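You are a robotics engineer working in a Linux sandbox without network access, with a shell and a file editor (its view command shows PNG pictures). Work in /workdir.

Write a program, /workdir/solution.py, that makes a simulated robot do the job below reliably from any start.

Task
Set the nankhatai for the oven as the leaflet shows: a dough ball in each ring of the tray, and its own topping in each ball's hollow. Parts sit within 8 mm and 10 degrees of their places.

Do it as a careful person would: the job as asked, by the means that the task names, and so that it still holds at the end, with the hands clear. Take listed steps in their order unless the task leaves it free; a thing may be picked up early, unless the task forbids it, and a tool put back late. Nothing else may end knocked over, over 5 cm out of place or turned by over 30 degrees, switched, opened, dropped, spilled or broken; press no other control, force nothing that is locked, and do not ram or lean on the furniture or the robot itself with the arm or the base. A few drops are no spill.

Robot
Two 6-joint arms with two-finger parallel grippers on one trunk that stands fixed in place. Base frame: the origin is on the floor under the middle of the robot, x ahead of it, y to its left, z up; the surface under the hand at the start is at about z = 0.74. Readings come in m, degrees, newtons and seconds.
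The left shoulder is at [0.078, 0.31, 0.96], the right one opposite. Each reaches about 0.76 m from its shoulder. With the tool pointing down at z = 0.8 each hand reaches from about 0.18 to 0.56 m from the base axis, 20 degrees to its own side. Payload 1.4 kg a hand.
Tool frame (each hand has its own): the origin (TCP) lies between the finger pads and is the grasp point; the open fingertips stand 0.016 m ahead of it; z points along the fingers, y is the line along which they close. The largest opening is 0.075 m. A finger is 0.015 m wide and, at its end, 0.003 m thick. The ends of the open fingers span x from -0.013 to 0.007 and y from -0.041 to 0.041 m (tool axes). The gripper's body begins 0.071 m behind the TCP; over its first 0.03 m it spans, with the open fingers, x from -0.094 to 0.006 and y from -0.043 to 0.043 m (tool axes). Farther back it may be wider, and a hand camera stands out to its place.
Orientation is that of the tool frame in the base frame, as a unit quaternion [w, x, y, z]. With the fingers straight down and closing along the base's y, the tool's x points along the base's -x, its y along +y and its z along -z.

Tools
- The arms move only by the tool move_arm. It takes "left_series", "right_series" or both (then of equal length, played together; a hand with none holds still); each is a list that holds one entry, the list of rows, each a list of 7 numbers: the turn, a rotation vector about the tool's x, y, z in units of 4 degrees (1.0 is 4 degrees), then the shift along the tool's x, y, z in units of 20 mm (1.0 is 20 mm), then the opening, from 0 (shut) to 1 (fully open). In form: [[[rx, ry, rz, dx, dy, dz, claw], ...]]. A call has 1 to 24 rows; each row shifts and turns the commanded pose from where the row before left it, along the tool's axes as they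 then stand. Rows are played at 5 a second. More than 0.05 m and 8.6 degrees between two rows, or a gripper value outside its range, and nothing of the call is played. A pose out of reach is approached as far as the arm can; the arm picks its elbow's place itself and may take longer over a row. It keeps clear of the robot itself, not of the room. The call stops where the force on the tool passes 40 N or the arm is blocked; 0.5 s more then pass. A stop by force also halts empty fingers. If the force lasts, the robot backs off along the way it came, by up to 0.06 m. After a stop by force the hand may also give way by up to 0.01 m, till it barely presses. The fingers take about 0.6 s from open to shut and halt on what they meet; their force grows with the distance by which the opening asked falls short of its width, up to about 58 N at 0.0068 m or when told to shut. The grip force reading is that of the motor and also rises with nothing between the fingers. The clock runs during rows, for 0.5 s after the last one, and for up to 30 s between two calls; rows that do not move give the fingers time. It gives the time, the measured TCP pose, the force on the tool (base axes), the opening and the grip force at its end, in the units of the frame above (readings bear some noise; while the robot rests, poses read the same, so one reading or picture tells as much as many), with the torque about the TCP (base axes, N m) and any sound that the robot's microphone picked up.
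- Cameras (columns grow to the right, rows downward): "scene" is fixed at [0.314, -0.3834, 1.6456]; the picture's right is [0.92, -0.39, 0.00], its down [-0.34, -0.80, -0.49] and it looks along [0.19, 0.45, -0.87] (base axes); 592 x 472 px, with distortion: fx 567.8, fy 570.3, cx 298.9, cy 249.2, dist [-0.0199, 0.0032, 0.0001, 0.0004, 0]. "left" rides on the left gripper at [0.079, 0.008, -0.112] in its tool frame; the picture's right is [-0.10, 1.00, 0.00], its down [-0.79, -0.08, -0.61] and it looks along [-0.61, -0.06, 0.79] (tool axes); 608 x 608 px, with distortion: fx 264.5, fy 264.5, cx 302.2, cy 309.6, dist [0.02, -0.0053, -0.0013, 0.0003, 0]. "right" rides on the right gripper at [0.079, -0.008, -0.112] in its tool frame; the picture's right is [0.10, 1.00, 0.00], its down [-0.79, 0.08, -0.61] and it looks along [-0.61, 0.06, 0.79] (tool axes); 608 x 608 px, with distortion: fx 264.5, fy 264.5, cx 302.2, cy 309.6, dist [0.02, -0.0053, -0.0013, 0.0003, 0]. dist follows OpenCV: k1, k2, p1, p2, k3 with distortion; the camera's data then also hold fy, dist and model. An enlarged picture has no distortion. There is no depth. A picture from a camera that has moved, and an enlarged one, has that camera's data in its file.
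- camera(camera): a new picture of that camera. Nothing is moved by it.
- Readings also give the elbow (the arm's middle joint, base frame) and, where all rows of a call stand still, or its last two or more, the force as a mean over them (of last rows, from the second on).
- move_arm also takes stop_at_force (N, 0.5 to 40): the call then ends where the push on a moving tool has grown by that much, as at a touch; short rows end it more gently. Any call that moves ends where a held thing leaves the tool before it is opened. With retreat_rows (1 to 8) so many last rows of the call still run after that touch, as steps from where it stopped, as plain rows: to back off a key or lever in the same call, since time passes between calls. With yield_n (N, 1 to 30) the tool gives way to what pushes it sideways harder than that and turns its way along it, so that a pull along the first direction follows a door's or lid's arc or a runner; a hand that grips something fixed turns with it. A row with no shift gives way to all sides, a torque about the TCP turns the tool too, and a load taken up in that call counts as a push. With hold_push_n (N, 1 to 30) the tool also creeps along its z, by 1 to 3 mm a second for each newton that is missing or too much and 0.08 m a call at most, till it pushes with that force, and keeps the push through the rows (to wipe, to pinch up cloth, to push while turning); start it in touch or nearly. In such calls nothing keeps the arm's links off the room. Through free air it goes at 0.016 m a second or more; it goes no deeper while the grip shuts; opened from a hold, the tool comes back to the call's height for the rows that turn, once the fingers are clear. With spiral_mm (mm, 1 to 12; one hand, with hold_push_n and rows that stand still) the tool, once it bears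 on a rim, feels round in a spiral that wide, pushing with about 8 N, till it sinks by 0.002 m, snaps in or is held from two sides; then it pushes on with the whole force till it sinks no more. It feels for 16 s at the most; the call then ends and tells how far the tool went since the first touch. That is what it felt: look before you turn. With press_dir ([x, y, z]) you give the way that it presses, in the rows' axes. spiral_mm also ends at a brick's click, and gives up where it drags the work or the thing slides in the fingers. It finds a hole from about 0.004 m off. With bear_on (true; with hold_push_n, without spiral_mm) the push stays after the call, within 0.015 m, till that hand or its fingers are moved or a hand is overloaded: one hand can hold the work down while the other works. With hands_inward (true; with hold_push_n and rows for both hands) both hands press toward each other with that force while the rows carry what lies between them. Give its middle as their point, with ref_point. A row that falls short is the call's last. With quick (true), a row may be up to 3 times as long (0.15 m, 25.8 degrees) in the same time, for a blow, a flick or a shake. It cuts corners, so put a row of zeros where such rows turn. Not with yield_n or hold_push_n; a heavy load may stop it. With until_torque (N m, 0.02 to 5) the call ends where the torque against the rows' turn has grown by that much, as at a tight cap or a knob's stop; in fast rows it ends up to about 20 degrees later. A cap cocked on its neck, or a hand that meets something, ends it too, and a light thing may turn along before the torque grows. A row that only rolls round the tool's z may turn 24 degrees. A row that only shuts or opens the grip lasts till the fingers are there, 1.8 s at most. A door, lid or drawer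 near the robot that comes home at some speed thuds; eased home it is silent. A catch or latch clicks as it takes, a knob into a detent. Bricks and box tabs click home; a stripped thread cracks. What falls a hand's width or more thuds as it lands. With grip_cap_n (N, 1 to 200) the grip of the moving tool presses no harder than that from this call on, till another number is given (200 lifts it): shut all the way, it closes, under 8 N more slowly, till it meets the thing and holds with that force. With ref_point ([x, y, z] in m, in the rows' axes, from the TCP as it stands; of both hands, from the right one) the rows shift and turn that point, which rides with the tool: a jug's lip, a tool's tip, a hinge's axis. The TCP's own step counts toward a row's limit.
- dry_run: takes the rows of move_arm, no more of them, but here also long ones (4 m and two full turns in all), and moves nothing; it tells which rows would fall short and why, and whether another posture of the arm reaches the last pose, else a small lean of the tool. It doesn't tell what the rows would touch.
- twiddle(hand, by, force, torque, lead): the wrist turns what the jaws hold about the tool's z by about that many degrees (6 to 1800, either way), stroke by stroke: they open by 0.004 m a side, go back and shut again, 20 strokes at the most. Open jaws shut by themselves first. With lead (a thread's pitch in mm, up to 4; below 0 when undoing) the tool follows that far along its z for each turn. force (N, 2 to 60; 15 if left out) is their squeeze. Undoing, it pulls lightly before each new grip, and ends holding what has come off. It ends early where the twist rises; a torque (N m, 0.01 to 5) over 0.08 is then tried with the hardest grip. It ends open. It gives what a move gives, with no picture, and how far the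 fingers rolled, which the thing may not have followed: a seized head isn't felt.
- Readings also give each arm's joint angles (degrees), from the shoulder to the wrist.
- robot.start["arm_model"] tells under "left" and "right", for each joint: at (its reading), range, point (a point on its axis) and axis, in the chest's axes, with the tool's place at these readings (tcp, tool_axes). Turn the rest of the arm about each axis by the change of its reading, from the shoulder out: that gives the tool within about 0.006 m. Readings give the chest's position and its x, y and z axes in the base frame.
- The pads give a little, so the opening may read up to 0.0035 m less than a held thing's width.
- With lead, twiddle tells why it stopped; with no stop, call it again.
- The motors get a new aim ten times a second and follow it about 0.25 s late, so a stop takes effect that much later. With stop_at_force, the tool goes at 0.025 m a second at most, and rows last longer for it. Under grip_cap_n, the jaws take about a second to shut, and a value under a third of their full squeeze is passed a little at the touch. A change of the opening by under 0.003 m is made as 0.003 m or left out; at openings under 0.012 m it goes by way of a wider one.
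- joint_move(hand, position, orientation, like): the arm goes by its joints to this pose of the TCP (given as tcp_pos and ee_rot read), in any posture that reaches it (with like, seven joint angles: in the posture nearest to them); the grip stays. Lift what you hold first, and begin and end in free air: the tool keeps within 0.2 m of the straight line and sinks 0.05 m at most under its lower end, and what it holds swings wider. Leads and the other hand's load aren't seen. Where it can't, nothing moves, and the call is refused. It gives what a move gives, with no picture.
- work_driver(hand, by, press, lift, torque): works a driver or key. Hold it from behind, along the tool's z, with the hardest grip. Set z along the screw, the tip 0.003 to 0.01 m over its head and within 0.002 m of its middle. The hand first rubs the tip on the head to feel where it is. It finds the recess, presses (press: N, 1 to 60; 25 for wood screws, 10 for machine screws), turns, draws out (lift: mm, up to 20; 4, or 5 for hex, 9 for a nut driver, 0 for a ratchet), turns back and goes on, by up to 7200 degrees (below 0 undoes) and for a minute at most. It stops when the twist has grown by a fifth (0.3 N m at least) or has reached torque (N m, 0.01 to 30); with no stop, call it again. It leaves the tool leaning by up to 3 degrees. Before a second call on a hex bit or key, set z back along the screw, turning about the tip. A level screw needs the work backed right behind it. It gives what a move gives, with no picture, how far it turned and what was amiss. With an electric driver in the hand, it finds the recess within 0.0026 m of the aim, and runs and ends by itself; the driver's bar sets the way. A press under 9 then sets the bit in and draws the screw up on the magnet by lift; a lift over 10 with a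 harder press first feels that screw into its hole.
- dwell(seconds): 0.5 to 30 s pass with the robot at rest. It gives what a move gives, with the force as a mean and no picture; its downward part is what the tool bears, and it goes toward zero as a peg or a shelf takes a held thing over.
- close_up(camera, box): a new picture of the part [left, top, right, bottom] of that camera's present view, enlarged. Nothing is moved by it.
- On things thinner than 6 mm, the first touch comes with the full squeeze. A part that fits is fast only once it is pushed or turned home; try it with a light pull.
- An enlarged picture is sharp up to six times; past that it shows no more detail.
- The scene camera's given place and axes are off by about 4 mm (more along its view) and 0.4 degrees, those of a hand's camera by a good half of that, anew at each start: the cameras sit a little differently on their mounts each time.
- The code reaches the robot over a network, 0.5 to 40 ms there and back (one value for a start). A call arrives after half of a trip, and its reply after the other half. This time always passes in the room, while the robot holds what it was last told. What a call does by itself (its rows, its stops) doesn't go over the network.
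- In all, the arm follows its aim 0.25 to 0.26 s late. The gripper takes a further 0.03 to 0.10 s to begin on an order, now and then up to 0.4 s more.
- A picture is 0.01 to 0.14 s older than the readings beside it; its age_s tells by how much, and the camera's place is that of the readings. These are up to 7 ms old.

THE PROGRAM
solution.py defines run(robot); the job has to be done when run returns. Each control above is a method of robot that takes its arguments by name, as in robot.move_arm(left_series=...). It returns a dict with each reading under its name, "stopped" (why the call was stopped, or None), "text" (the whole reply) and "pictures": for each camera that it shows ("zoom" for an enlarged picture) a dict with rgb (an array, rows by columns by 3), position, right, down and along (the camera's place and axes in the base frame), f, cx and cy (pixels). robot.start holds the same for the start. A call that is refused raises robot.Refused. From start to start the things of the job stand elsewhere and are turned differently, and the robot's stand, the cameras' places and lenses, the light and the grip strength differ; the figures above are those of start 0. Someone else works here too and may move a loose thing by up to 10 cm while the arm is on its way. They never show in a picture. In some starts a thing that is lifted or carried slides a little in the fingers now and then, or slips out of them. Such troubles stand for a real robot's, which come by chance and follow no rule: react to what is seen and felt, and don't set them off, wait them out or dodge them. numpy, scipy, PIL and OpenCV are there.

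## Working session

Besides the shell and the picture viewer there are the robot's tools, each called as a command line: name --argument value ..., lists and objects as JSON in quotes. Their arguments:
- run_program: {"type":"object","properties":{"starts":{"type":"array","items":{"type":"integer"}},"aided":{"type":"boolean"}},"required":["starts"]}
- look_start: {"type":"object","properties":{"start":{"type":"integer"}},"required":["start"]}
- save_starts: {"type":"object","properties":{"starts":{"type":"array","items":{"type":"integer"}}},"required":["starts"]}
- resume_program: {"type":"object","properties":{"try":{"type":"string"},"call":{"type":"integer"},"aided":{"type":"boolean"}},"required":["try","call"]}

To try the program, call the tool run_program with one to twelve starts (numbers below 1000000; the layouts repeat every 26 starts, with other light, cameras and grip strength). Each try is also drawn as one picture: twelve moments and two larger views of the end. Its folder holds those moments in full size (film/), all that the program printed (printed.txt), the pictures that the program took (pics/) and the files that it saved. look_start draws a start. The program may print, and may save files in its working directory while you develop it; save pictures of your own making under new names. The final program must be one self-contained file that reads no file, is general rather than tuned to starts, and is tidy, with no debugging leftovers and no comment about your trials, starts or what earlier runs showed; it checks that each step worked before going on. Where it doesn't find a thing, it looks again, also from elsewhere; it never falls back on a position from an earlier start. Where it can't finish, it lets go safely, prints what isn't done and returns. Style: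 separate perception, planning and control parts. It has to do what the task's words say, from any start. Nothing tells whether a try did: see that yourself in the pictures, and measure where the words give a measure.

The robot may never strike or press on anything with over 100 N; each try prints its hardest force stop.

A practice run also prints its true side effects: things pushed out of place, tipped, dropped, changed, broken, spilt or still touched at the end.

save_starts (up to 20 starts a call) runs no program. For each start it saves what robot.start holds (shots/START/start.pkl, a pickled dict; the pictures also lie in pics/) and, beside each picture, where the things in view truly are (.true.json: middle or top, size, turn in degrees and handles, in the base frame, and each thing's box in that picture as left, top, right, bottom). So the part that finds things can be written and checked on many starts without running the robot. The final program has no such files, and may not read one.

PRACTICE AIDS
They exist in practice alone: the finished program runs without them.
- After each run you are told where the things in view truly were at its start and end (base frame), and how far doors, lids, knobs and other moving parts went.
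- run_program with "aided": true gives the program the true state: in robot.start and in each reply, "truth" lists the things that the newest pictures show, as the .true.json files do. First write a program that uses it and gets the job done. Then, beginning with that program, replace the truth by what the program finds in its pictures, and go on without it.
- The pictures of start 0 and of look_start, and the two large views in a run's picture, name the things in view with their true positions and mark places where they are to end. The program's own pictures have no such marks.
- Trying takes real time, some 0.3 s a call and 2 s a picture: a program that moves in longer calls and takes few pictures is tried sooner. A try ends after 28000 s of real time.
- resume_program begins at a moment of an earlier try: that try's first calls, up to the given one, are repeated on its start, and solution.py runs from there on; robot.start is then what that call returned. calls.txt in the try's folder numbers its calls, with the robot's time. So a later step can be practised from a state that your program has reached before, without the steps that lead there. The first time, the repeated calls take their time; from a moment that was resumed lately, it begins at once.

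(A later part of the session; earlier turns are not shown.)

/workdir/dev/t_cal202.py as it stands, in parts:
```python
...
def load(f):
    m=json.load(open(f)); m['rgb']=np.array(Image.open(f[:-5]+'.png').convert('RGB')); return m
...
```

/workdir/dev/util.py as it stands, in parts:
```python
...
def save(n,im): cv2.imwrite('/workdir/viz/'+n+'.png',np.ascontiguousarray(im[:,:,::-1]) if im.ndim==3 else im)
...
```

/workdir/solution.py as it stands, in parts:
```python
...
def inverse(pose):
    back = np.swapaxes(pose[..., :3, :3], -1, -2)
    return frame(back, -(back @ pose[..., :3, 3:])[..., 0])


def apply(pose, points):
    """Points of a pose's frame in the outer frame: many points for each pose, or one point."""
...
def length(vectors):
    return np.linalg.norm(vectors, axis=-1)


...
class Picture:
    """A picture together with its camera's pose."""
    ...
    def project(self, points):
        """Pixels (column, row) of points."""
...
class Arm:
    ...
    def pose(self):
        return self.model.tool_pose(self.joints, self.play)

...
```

View /workdir/viz/a.png

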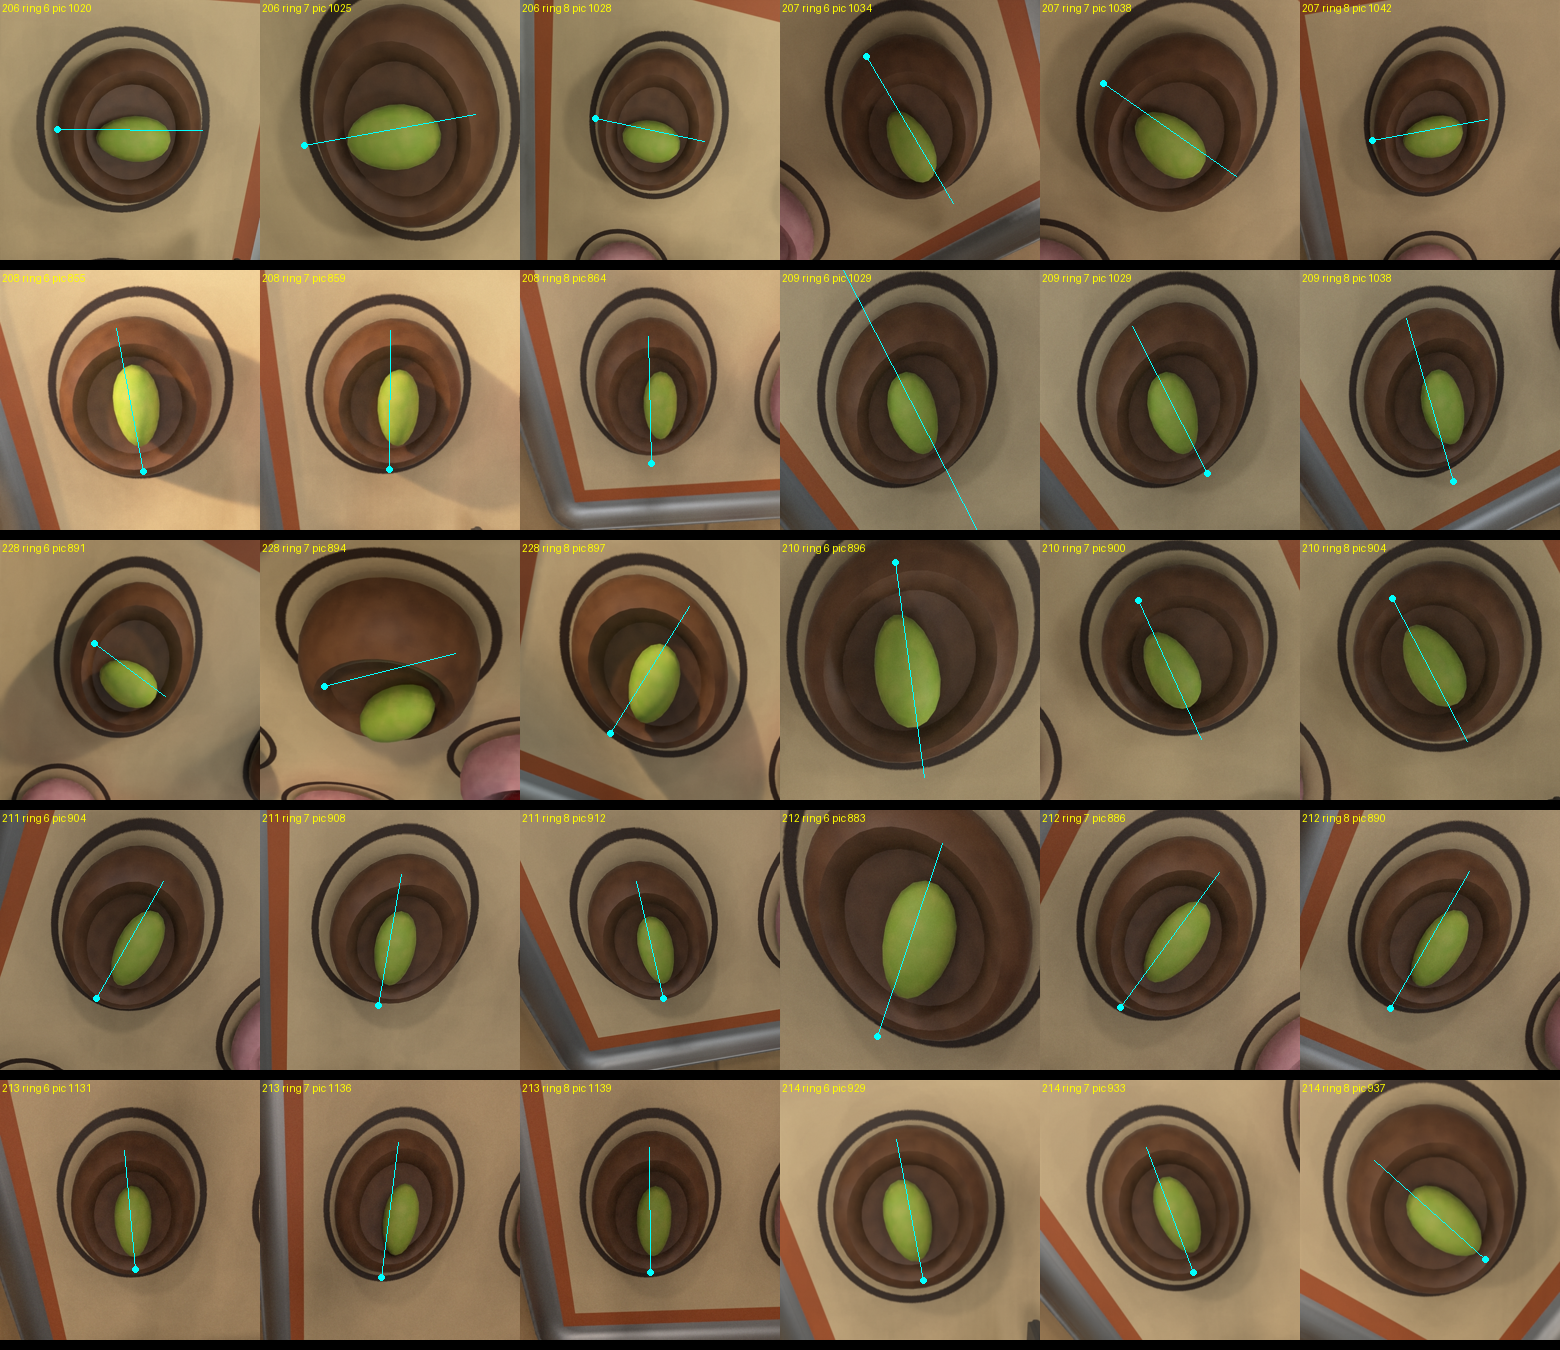

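View /workdir/viz/b.png

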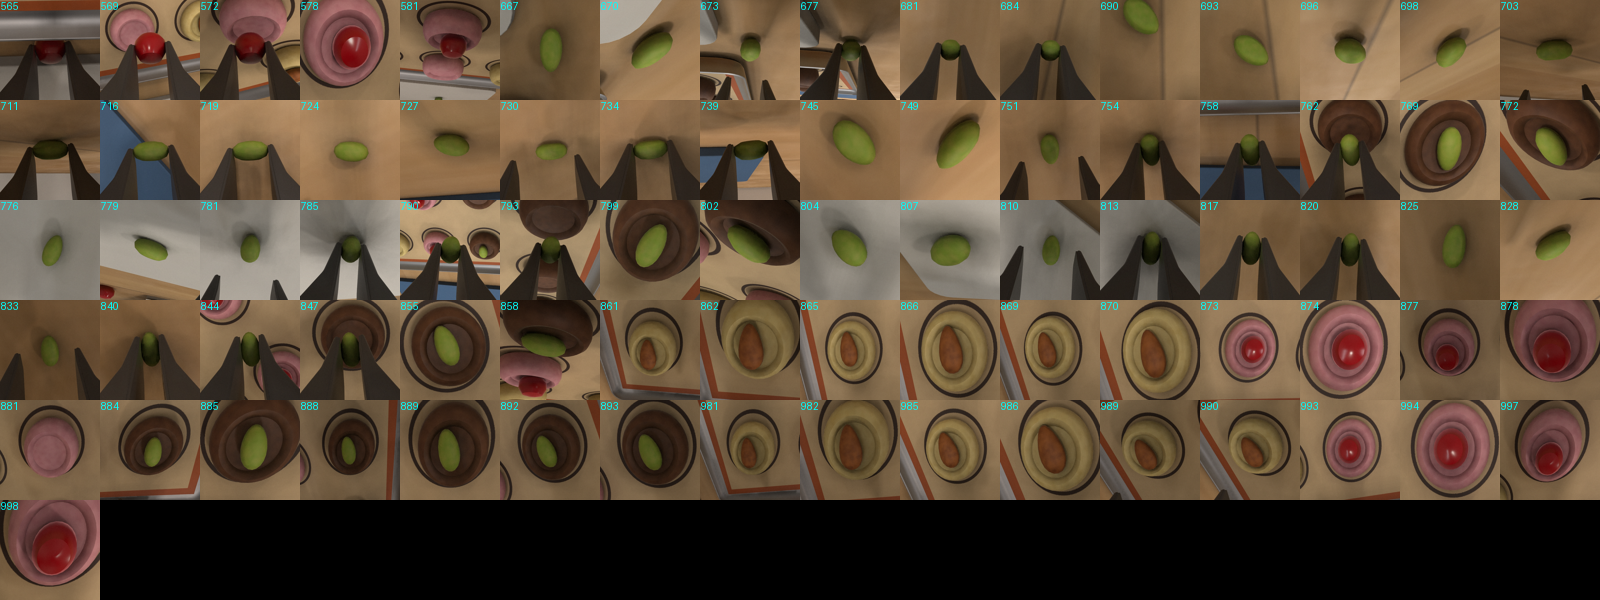

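```bash
cd /workdir; timeout 150 python - <<'E'
import glob,json,numpy as np
from PIL import Image, ImageDraw
exec(open('solution.py').read())
num=lambda f:int(f.split('/')[-1].split('_')[0])
F=sorted([f for f in glob.glob('runs/045_start213/pics/*.png') if 'zoom' not in f and 'scene' not in f],key=num)
A,B=np.array([.654,-.206,.747]),np.array([.725,-.181,.747]); tiles=[]
for f in F:
    if num(f)>700: break
    m=json.load(open(f[:-4]+'.json')); m['rgb']=np.zeros((608,608,3)); p=Picture(m)
    a,b=p.project(A),p.project(B); d=length(p.pose[:3,3]-A)
    if d<0.5 and min(*a,*b)>20 and max(*a,*b)<590 and apply(inverse(p.pose),A)[2]>0.05:
        c=(a+b)/2; h=max(60,length(a-b)*1.3); im=Image.open(f).convert('RGB'); D=ImageDraw.Draw(im)
        D.ellipse([*(a-14),*(a+14)],outline=(0,255,255)); D.ellipse([*(b-14),*(b+14)],outline=(255,255,0))
        im=im.crop((*(c-h).astype(int),*(c+h).astype(int))).resize((160,160)); ImageDraw.Draw(im).text((1,0),str(num(f)),fill=(0,255,255)); tiles.append(im)
W=Image.new('RGB',(1600,160*((len(tiles)+9)//10)))
for i,t in enumerate(tiles): W.paste(t,(i%10*160,i//10*160))
W.save('viz/a.png')
R=['041_start206','041_start207','041_start208','041_start209','044_start228','044_start210','045_start211','045_start212','045_start213','045_start214']
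tiles=[]
for r in R:
    for f in sorted(glob.glob(f'runs/{r}/pics/*zoom.png'),key=num):
        im=Image.open(f).convert('RGB').resize((96,96)); x=np.asarray(im,float)
        dark=(x.max(2)<62)&(np.ptp(x,axis=2)<16)
        low=dark[48:]; 
        if low[:, :48].mean()>0.12 and low[:, 48:].mean()>0.12 and dark[40:62].mean()>0.06:
            c=x[44:52,44:52].mean((0,1)); bg=x[14:26,38:58].mean((0,1))
            if length(np.log((c+3)/(bg+3))-np.log((c+3)/(bg+3)).mean())<0.035 and abs(np.log(c.sum()/bg.sum()))<0.2:
                ImageDraw.Draw(im).text((1,0),r[-3:]+':'+str(num(f)),fill=(0,255,255)); tiles.append(im)
W=Image.new('RGB',(1536,96*max(1,(len(tiles)+15)//16)))
for i,t in enumerate(tiles): W.paste(t,(i%16*96,i//16*96))
W.save('viz/b.png'); print(len(tiles))
E
```

```text
11
```

View /workdir/viz/a.png

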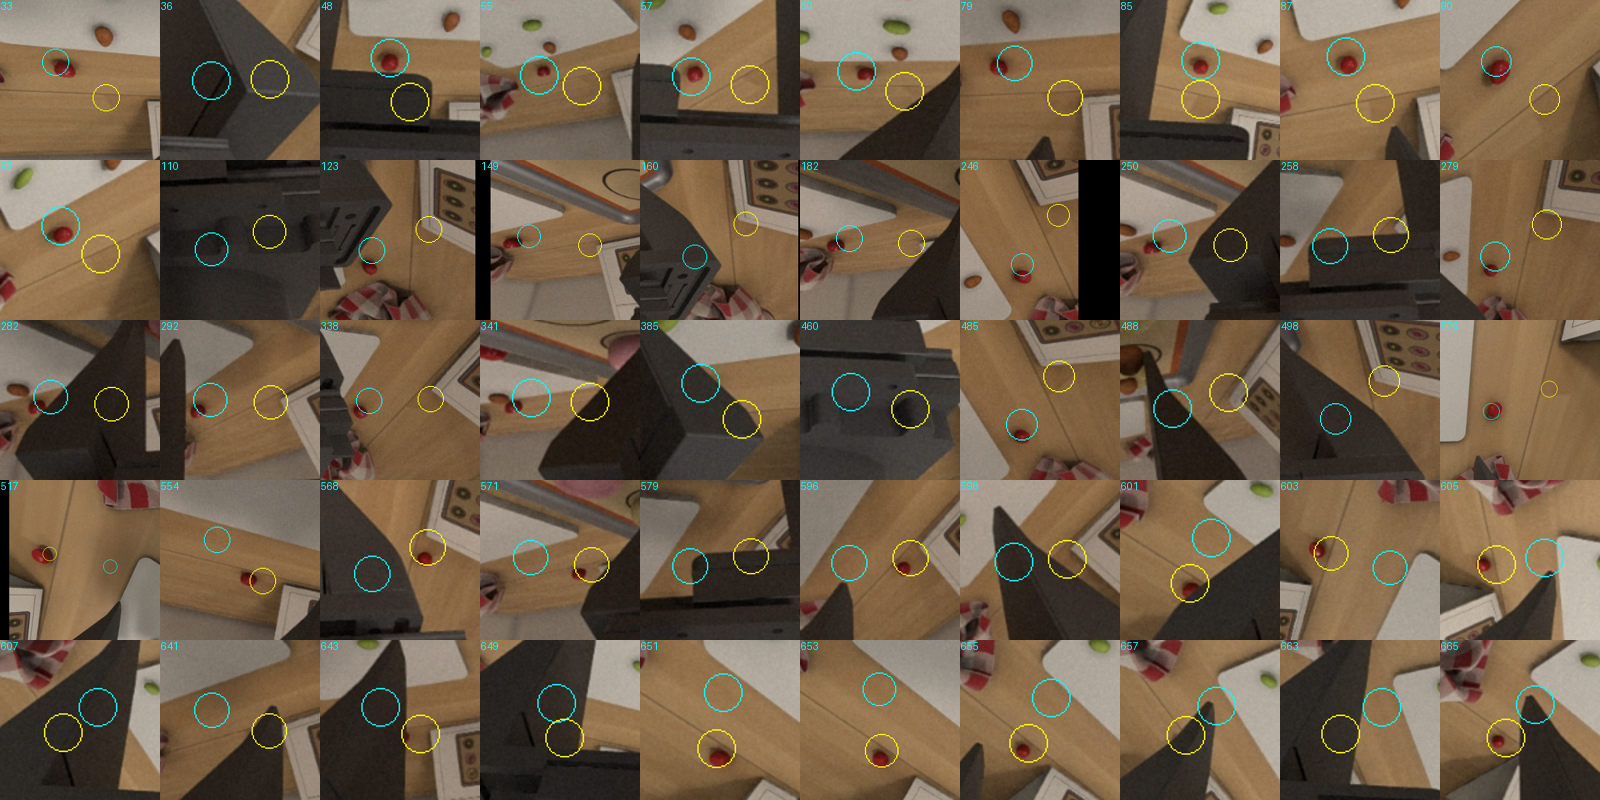

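View /workdir/viz/b.png

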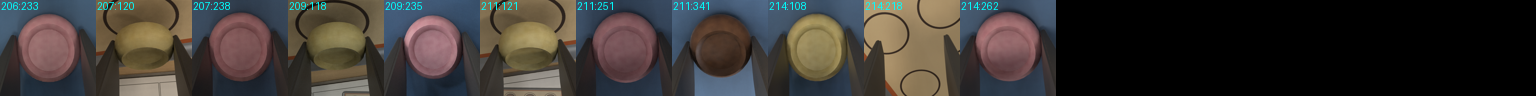

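```bash
cd /workdir; grep -n "0\.7[0-9]*[,)]\|0\.69" solution.py | grep -iv "TINT\|levels\|cherry\"\|0\.75 \*\|< 0.75" | cut -c1-170 | head; python - <<'E'
import glob
from PIL import Image, ImageDraw
num=lambda f:int(f.split('/')[-1].split('_')[0])
W=Image.new('RGB',(1600,800))
for row,(r,lo,hi) in enumerate([('045_start213',504,522),('045_start214',205,245)]):
    F=[f for f in sorted(glob.glob(f'runs/{r}/pics/*.png'),key=num) if lo<=num(f)<=hi][:16]
    for i,f in enumerate(F):
        im=Image.open(f).convert('RGB').resize((200,200)); ImageDraw.Draw(im).text((1,0),r[-3:]+' '+f.split('/')[-1],fill=(0,255,255)); W.paste(im,(i%8*200,row*400+i//8*200))
W.save('viz/a.png')
E
cmp solution.py runs/045_start214/solution.py && echo same
```

```text
127:TABLE_Z, LINER_Z, BOARD_Z, RIM_Z, CLUTTER_Z = 0.740, 0.744, 0.748, 0.753, 0.785
178:BALL = Shape(turned_rings([(17, -8.5), (19.7, -6.7), (20.7, -2.65), (20.3, 2.35), (18.5, 6.4), (15.9, 8.5),
417:    grid = Grid((0.28, -0.3), (0.76, 0.58))
822:LEAST_X, MOST_X = 0.18, 0.69    # of the hand and of any part: between the robot's trunk and the leaflet
846:        colours = cv2.GaussianBlur(picture.rgb, (0, 0), 0.7)
1668:    terrain, shares = world.terrain(ball, *world.riders(ball)), np.array([1, 0.75, 0.5, 0.3])
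1712:JOINT_FRICTION = DEG * np.array([0.2, 0.7, 0.35, 0.25, 0.28, 0.22])     # by how much a sliding joint trails its aim
same
```

View /workdir/viz/a.png

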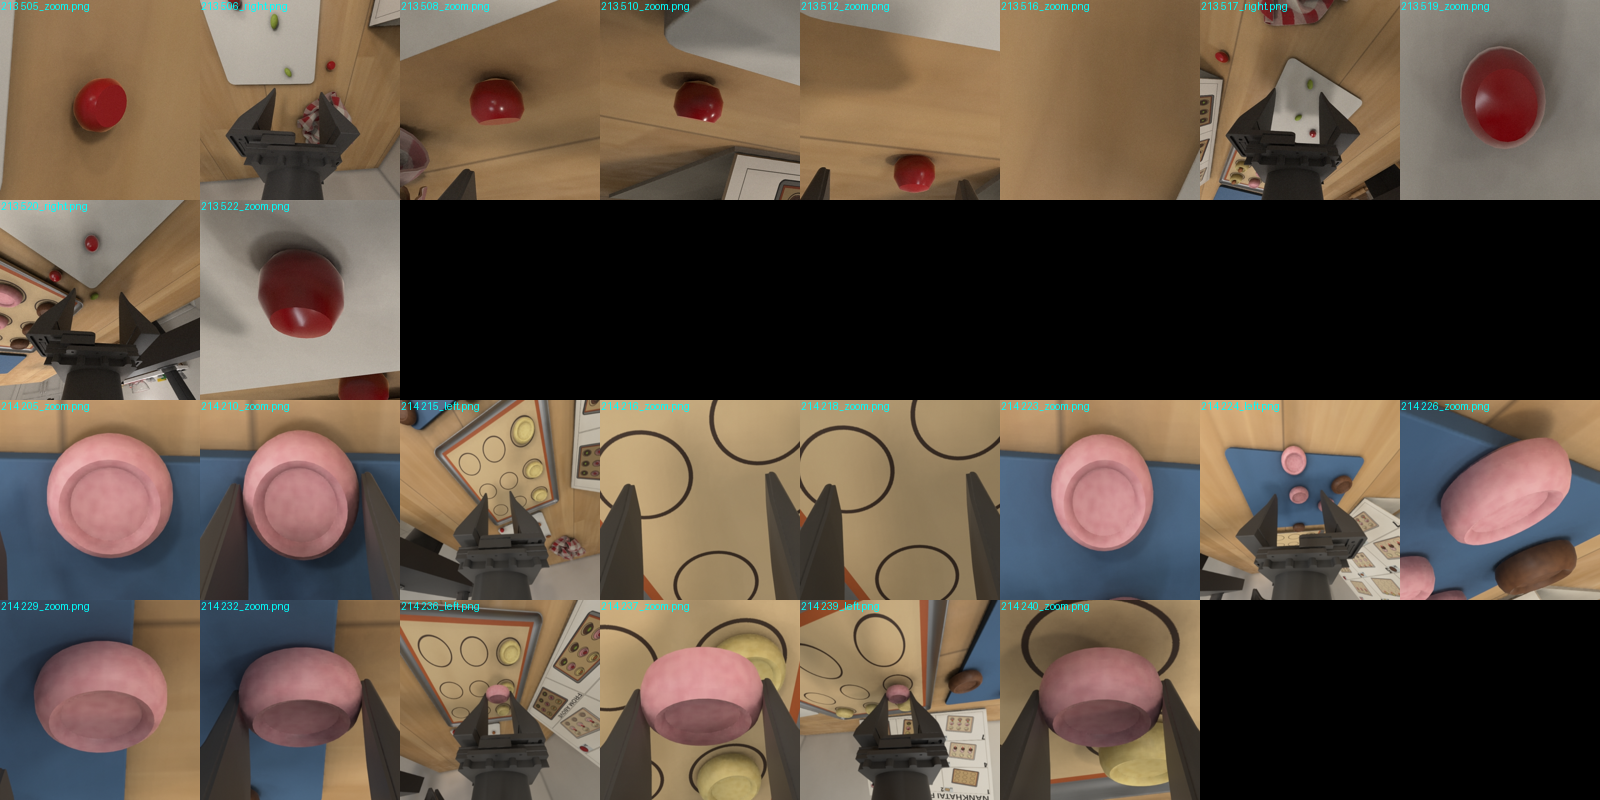

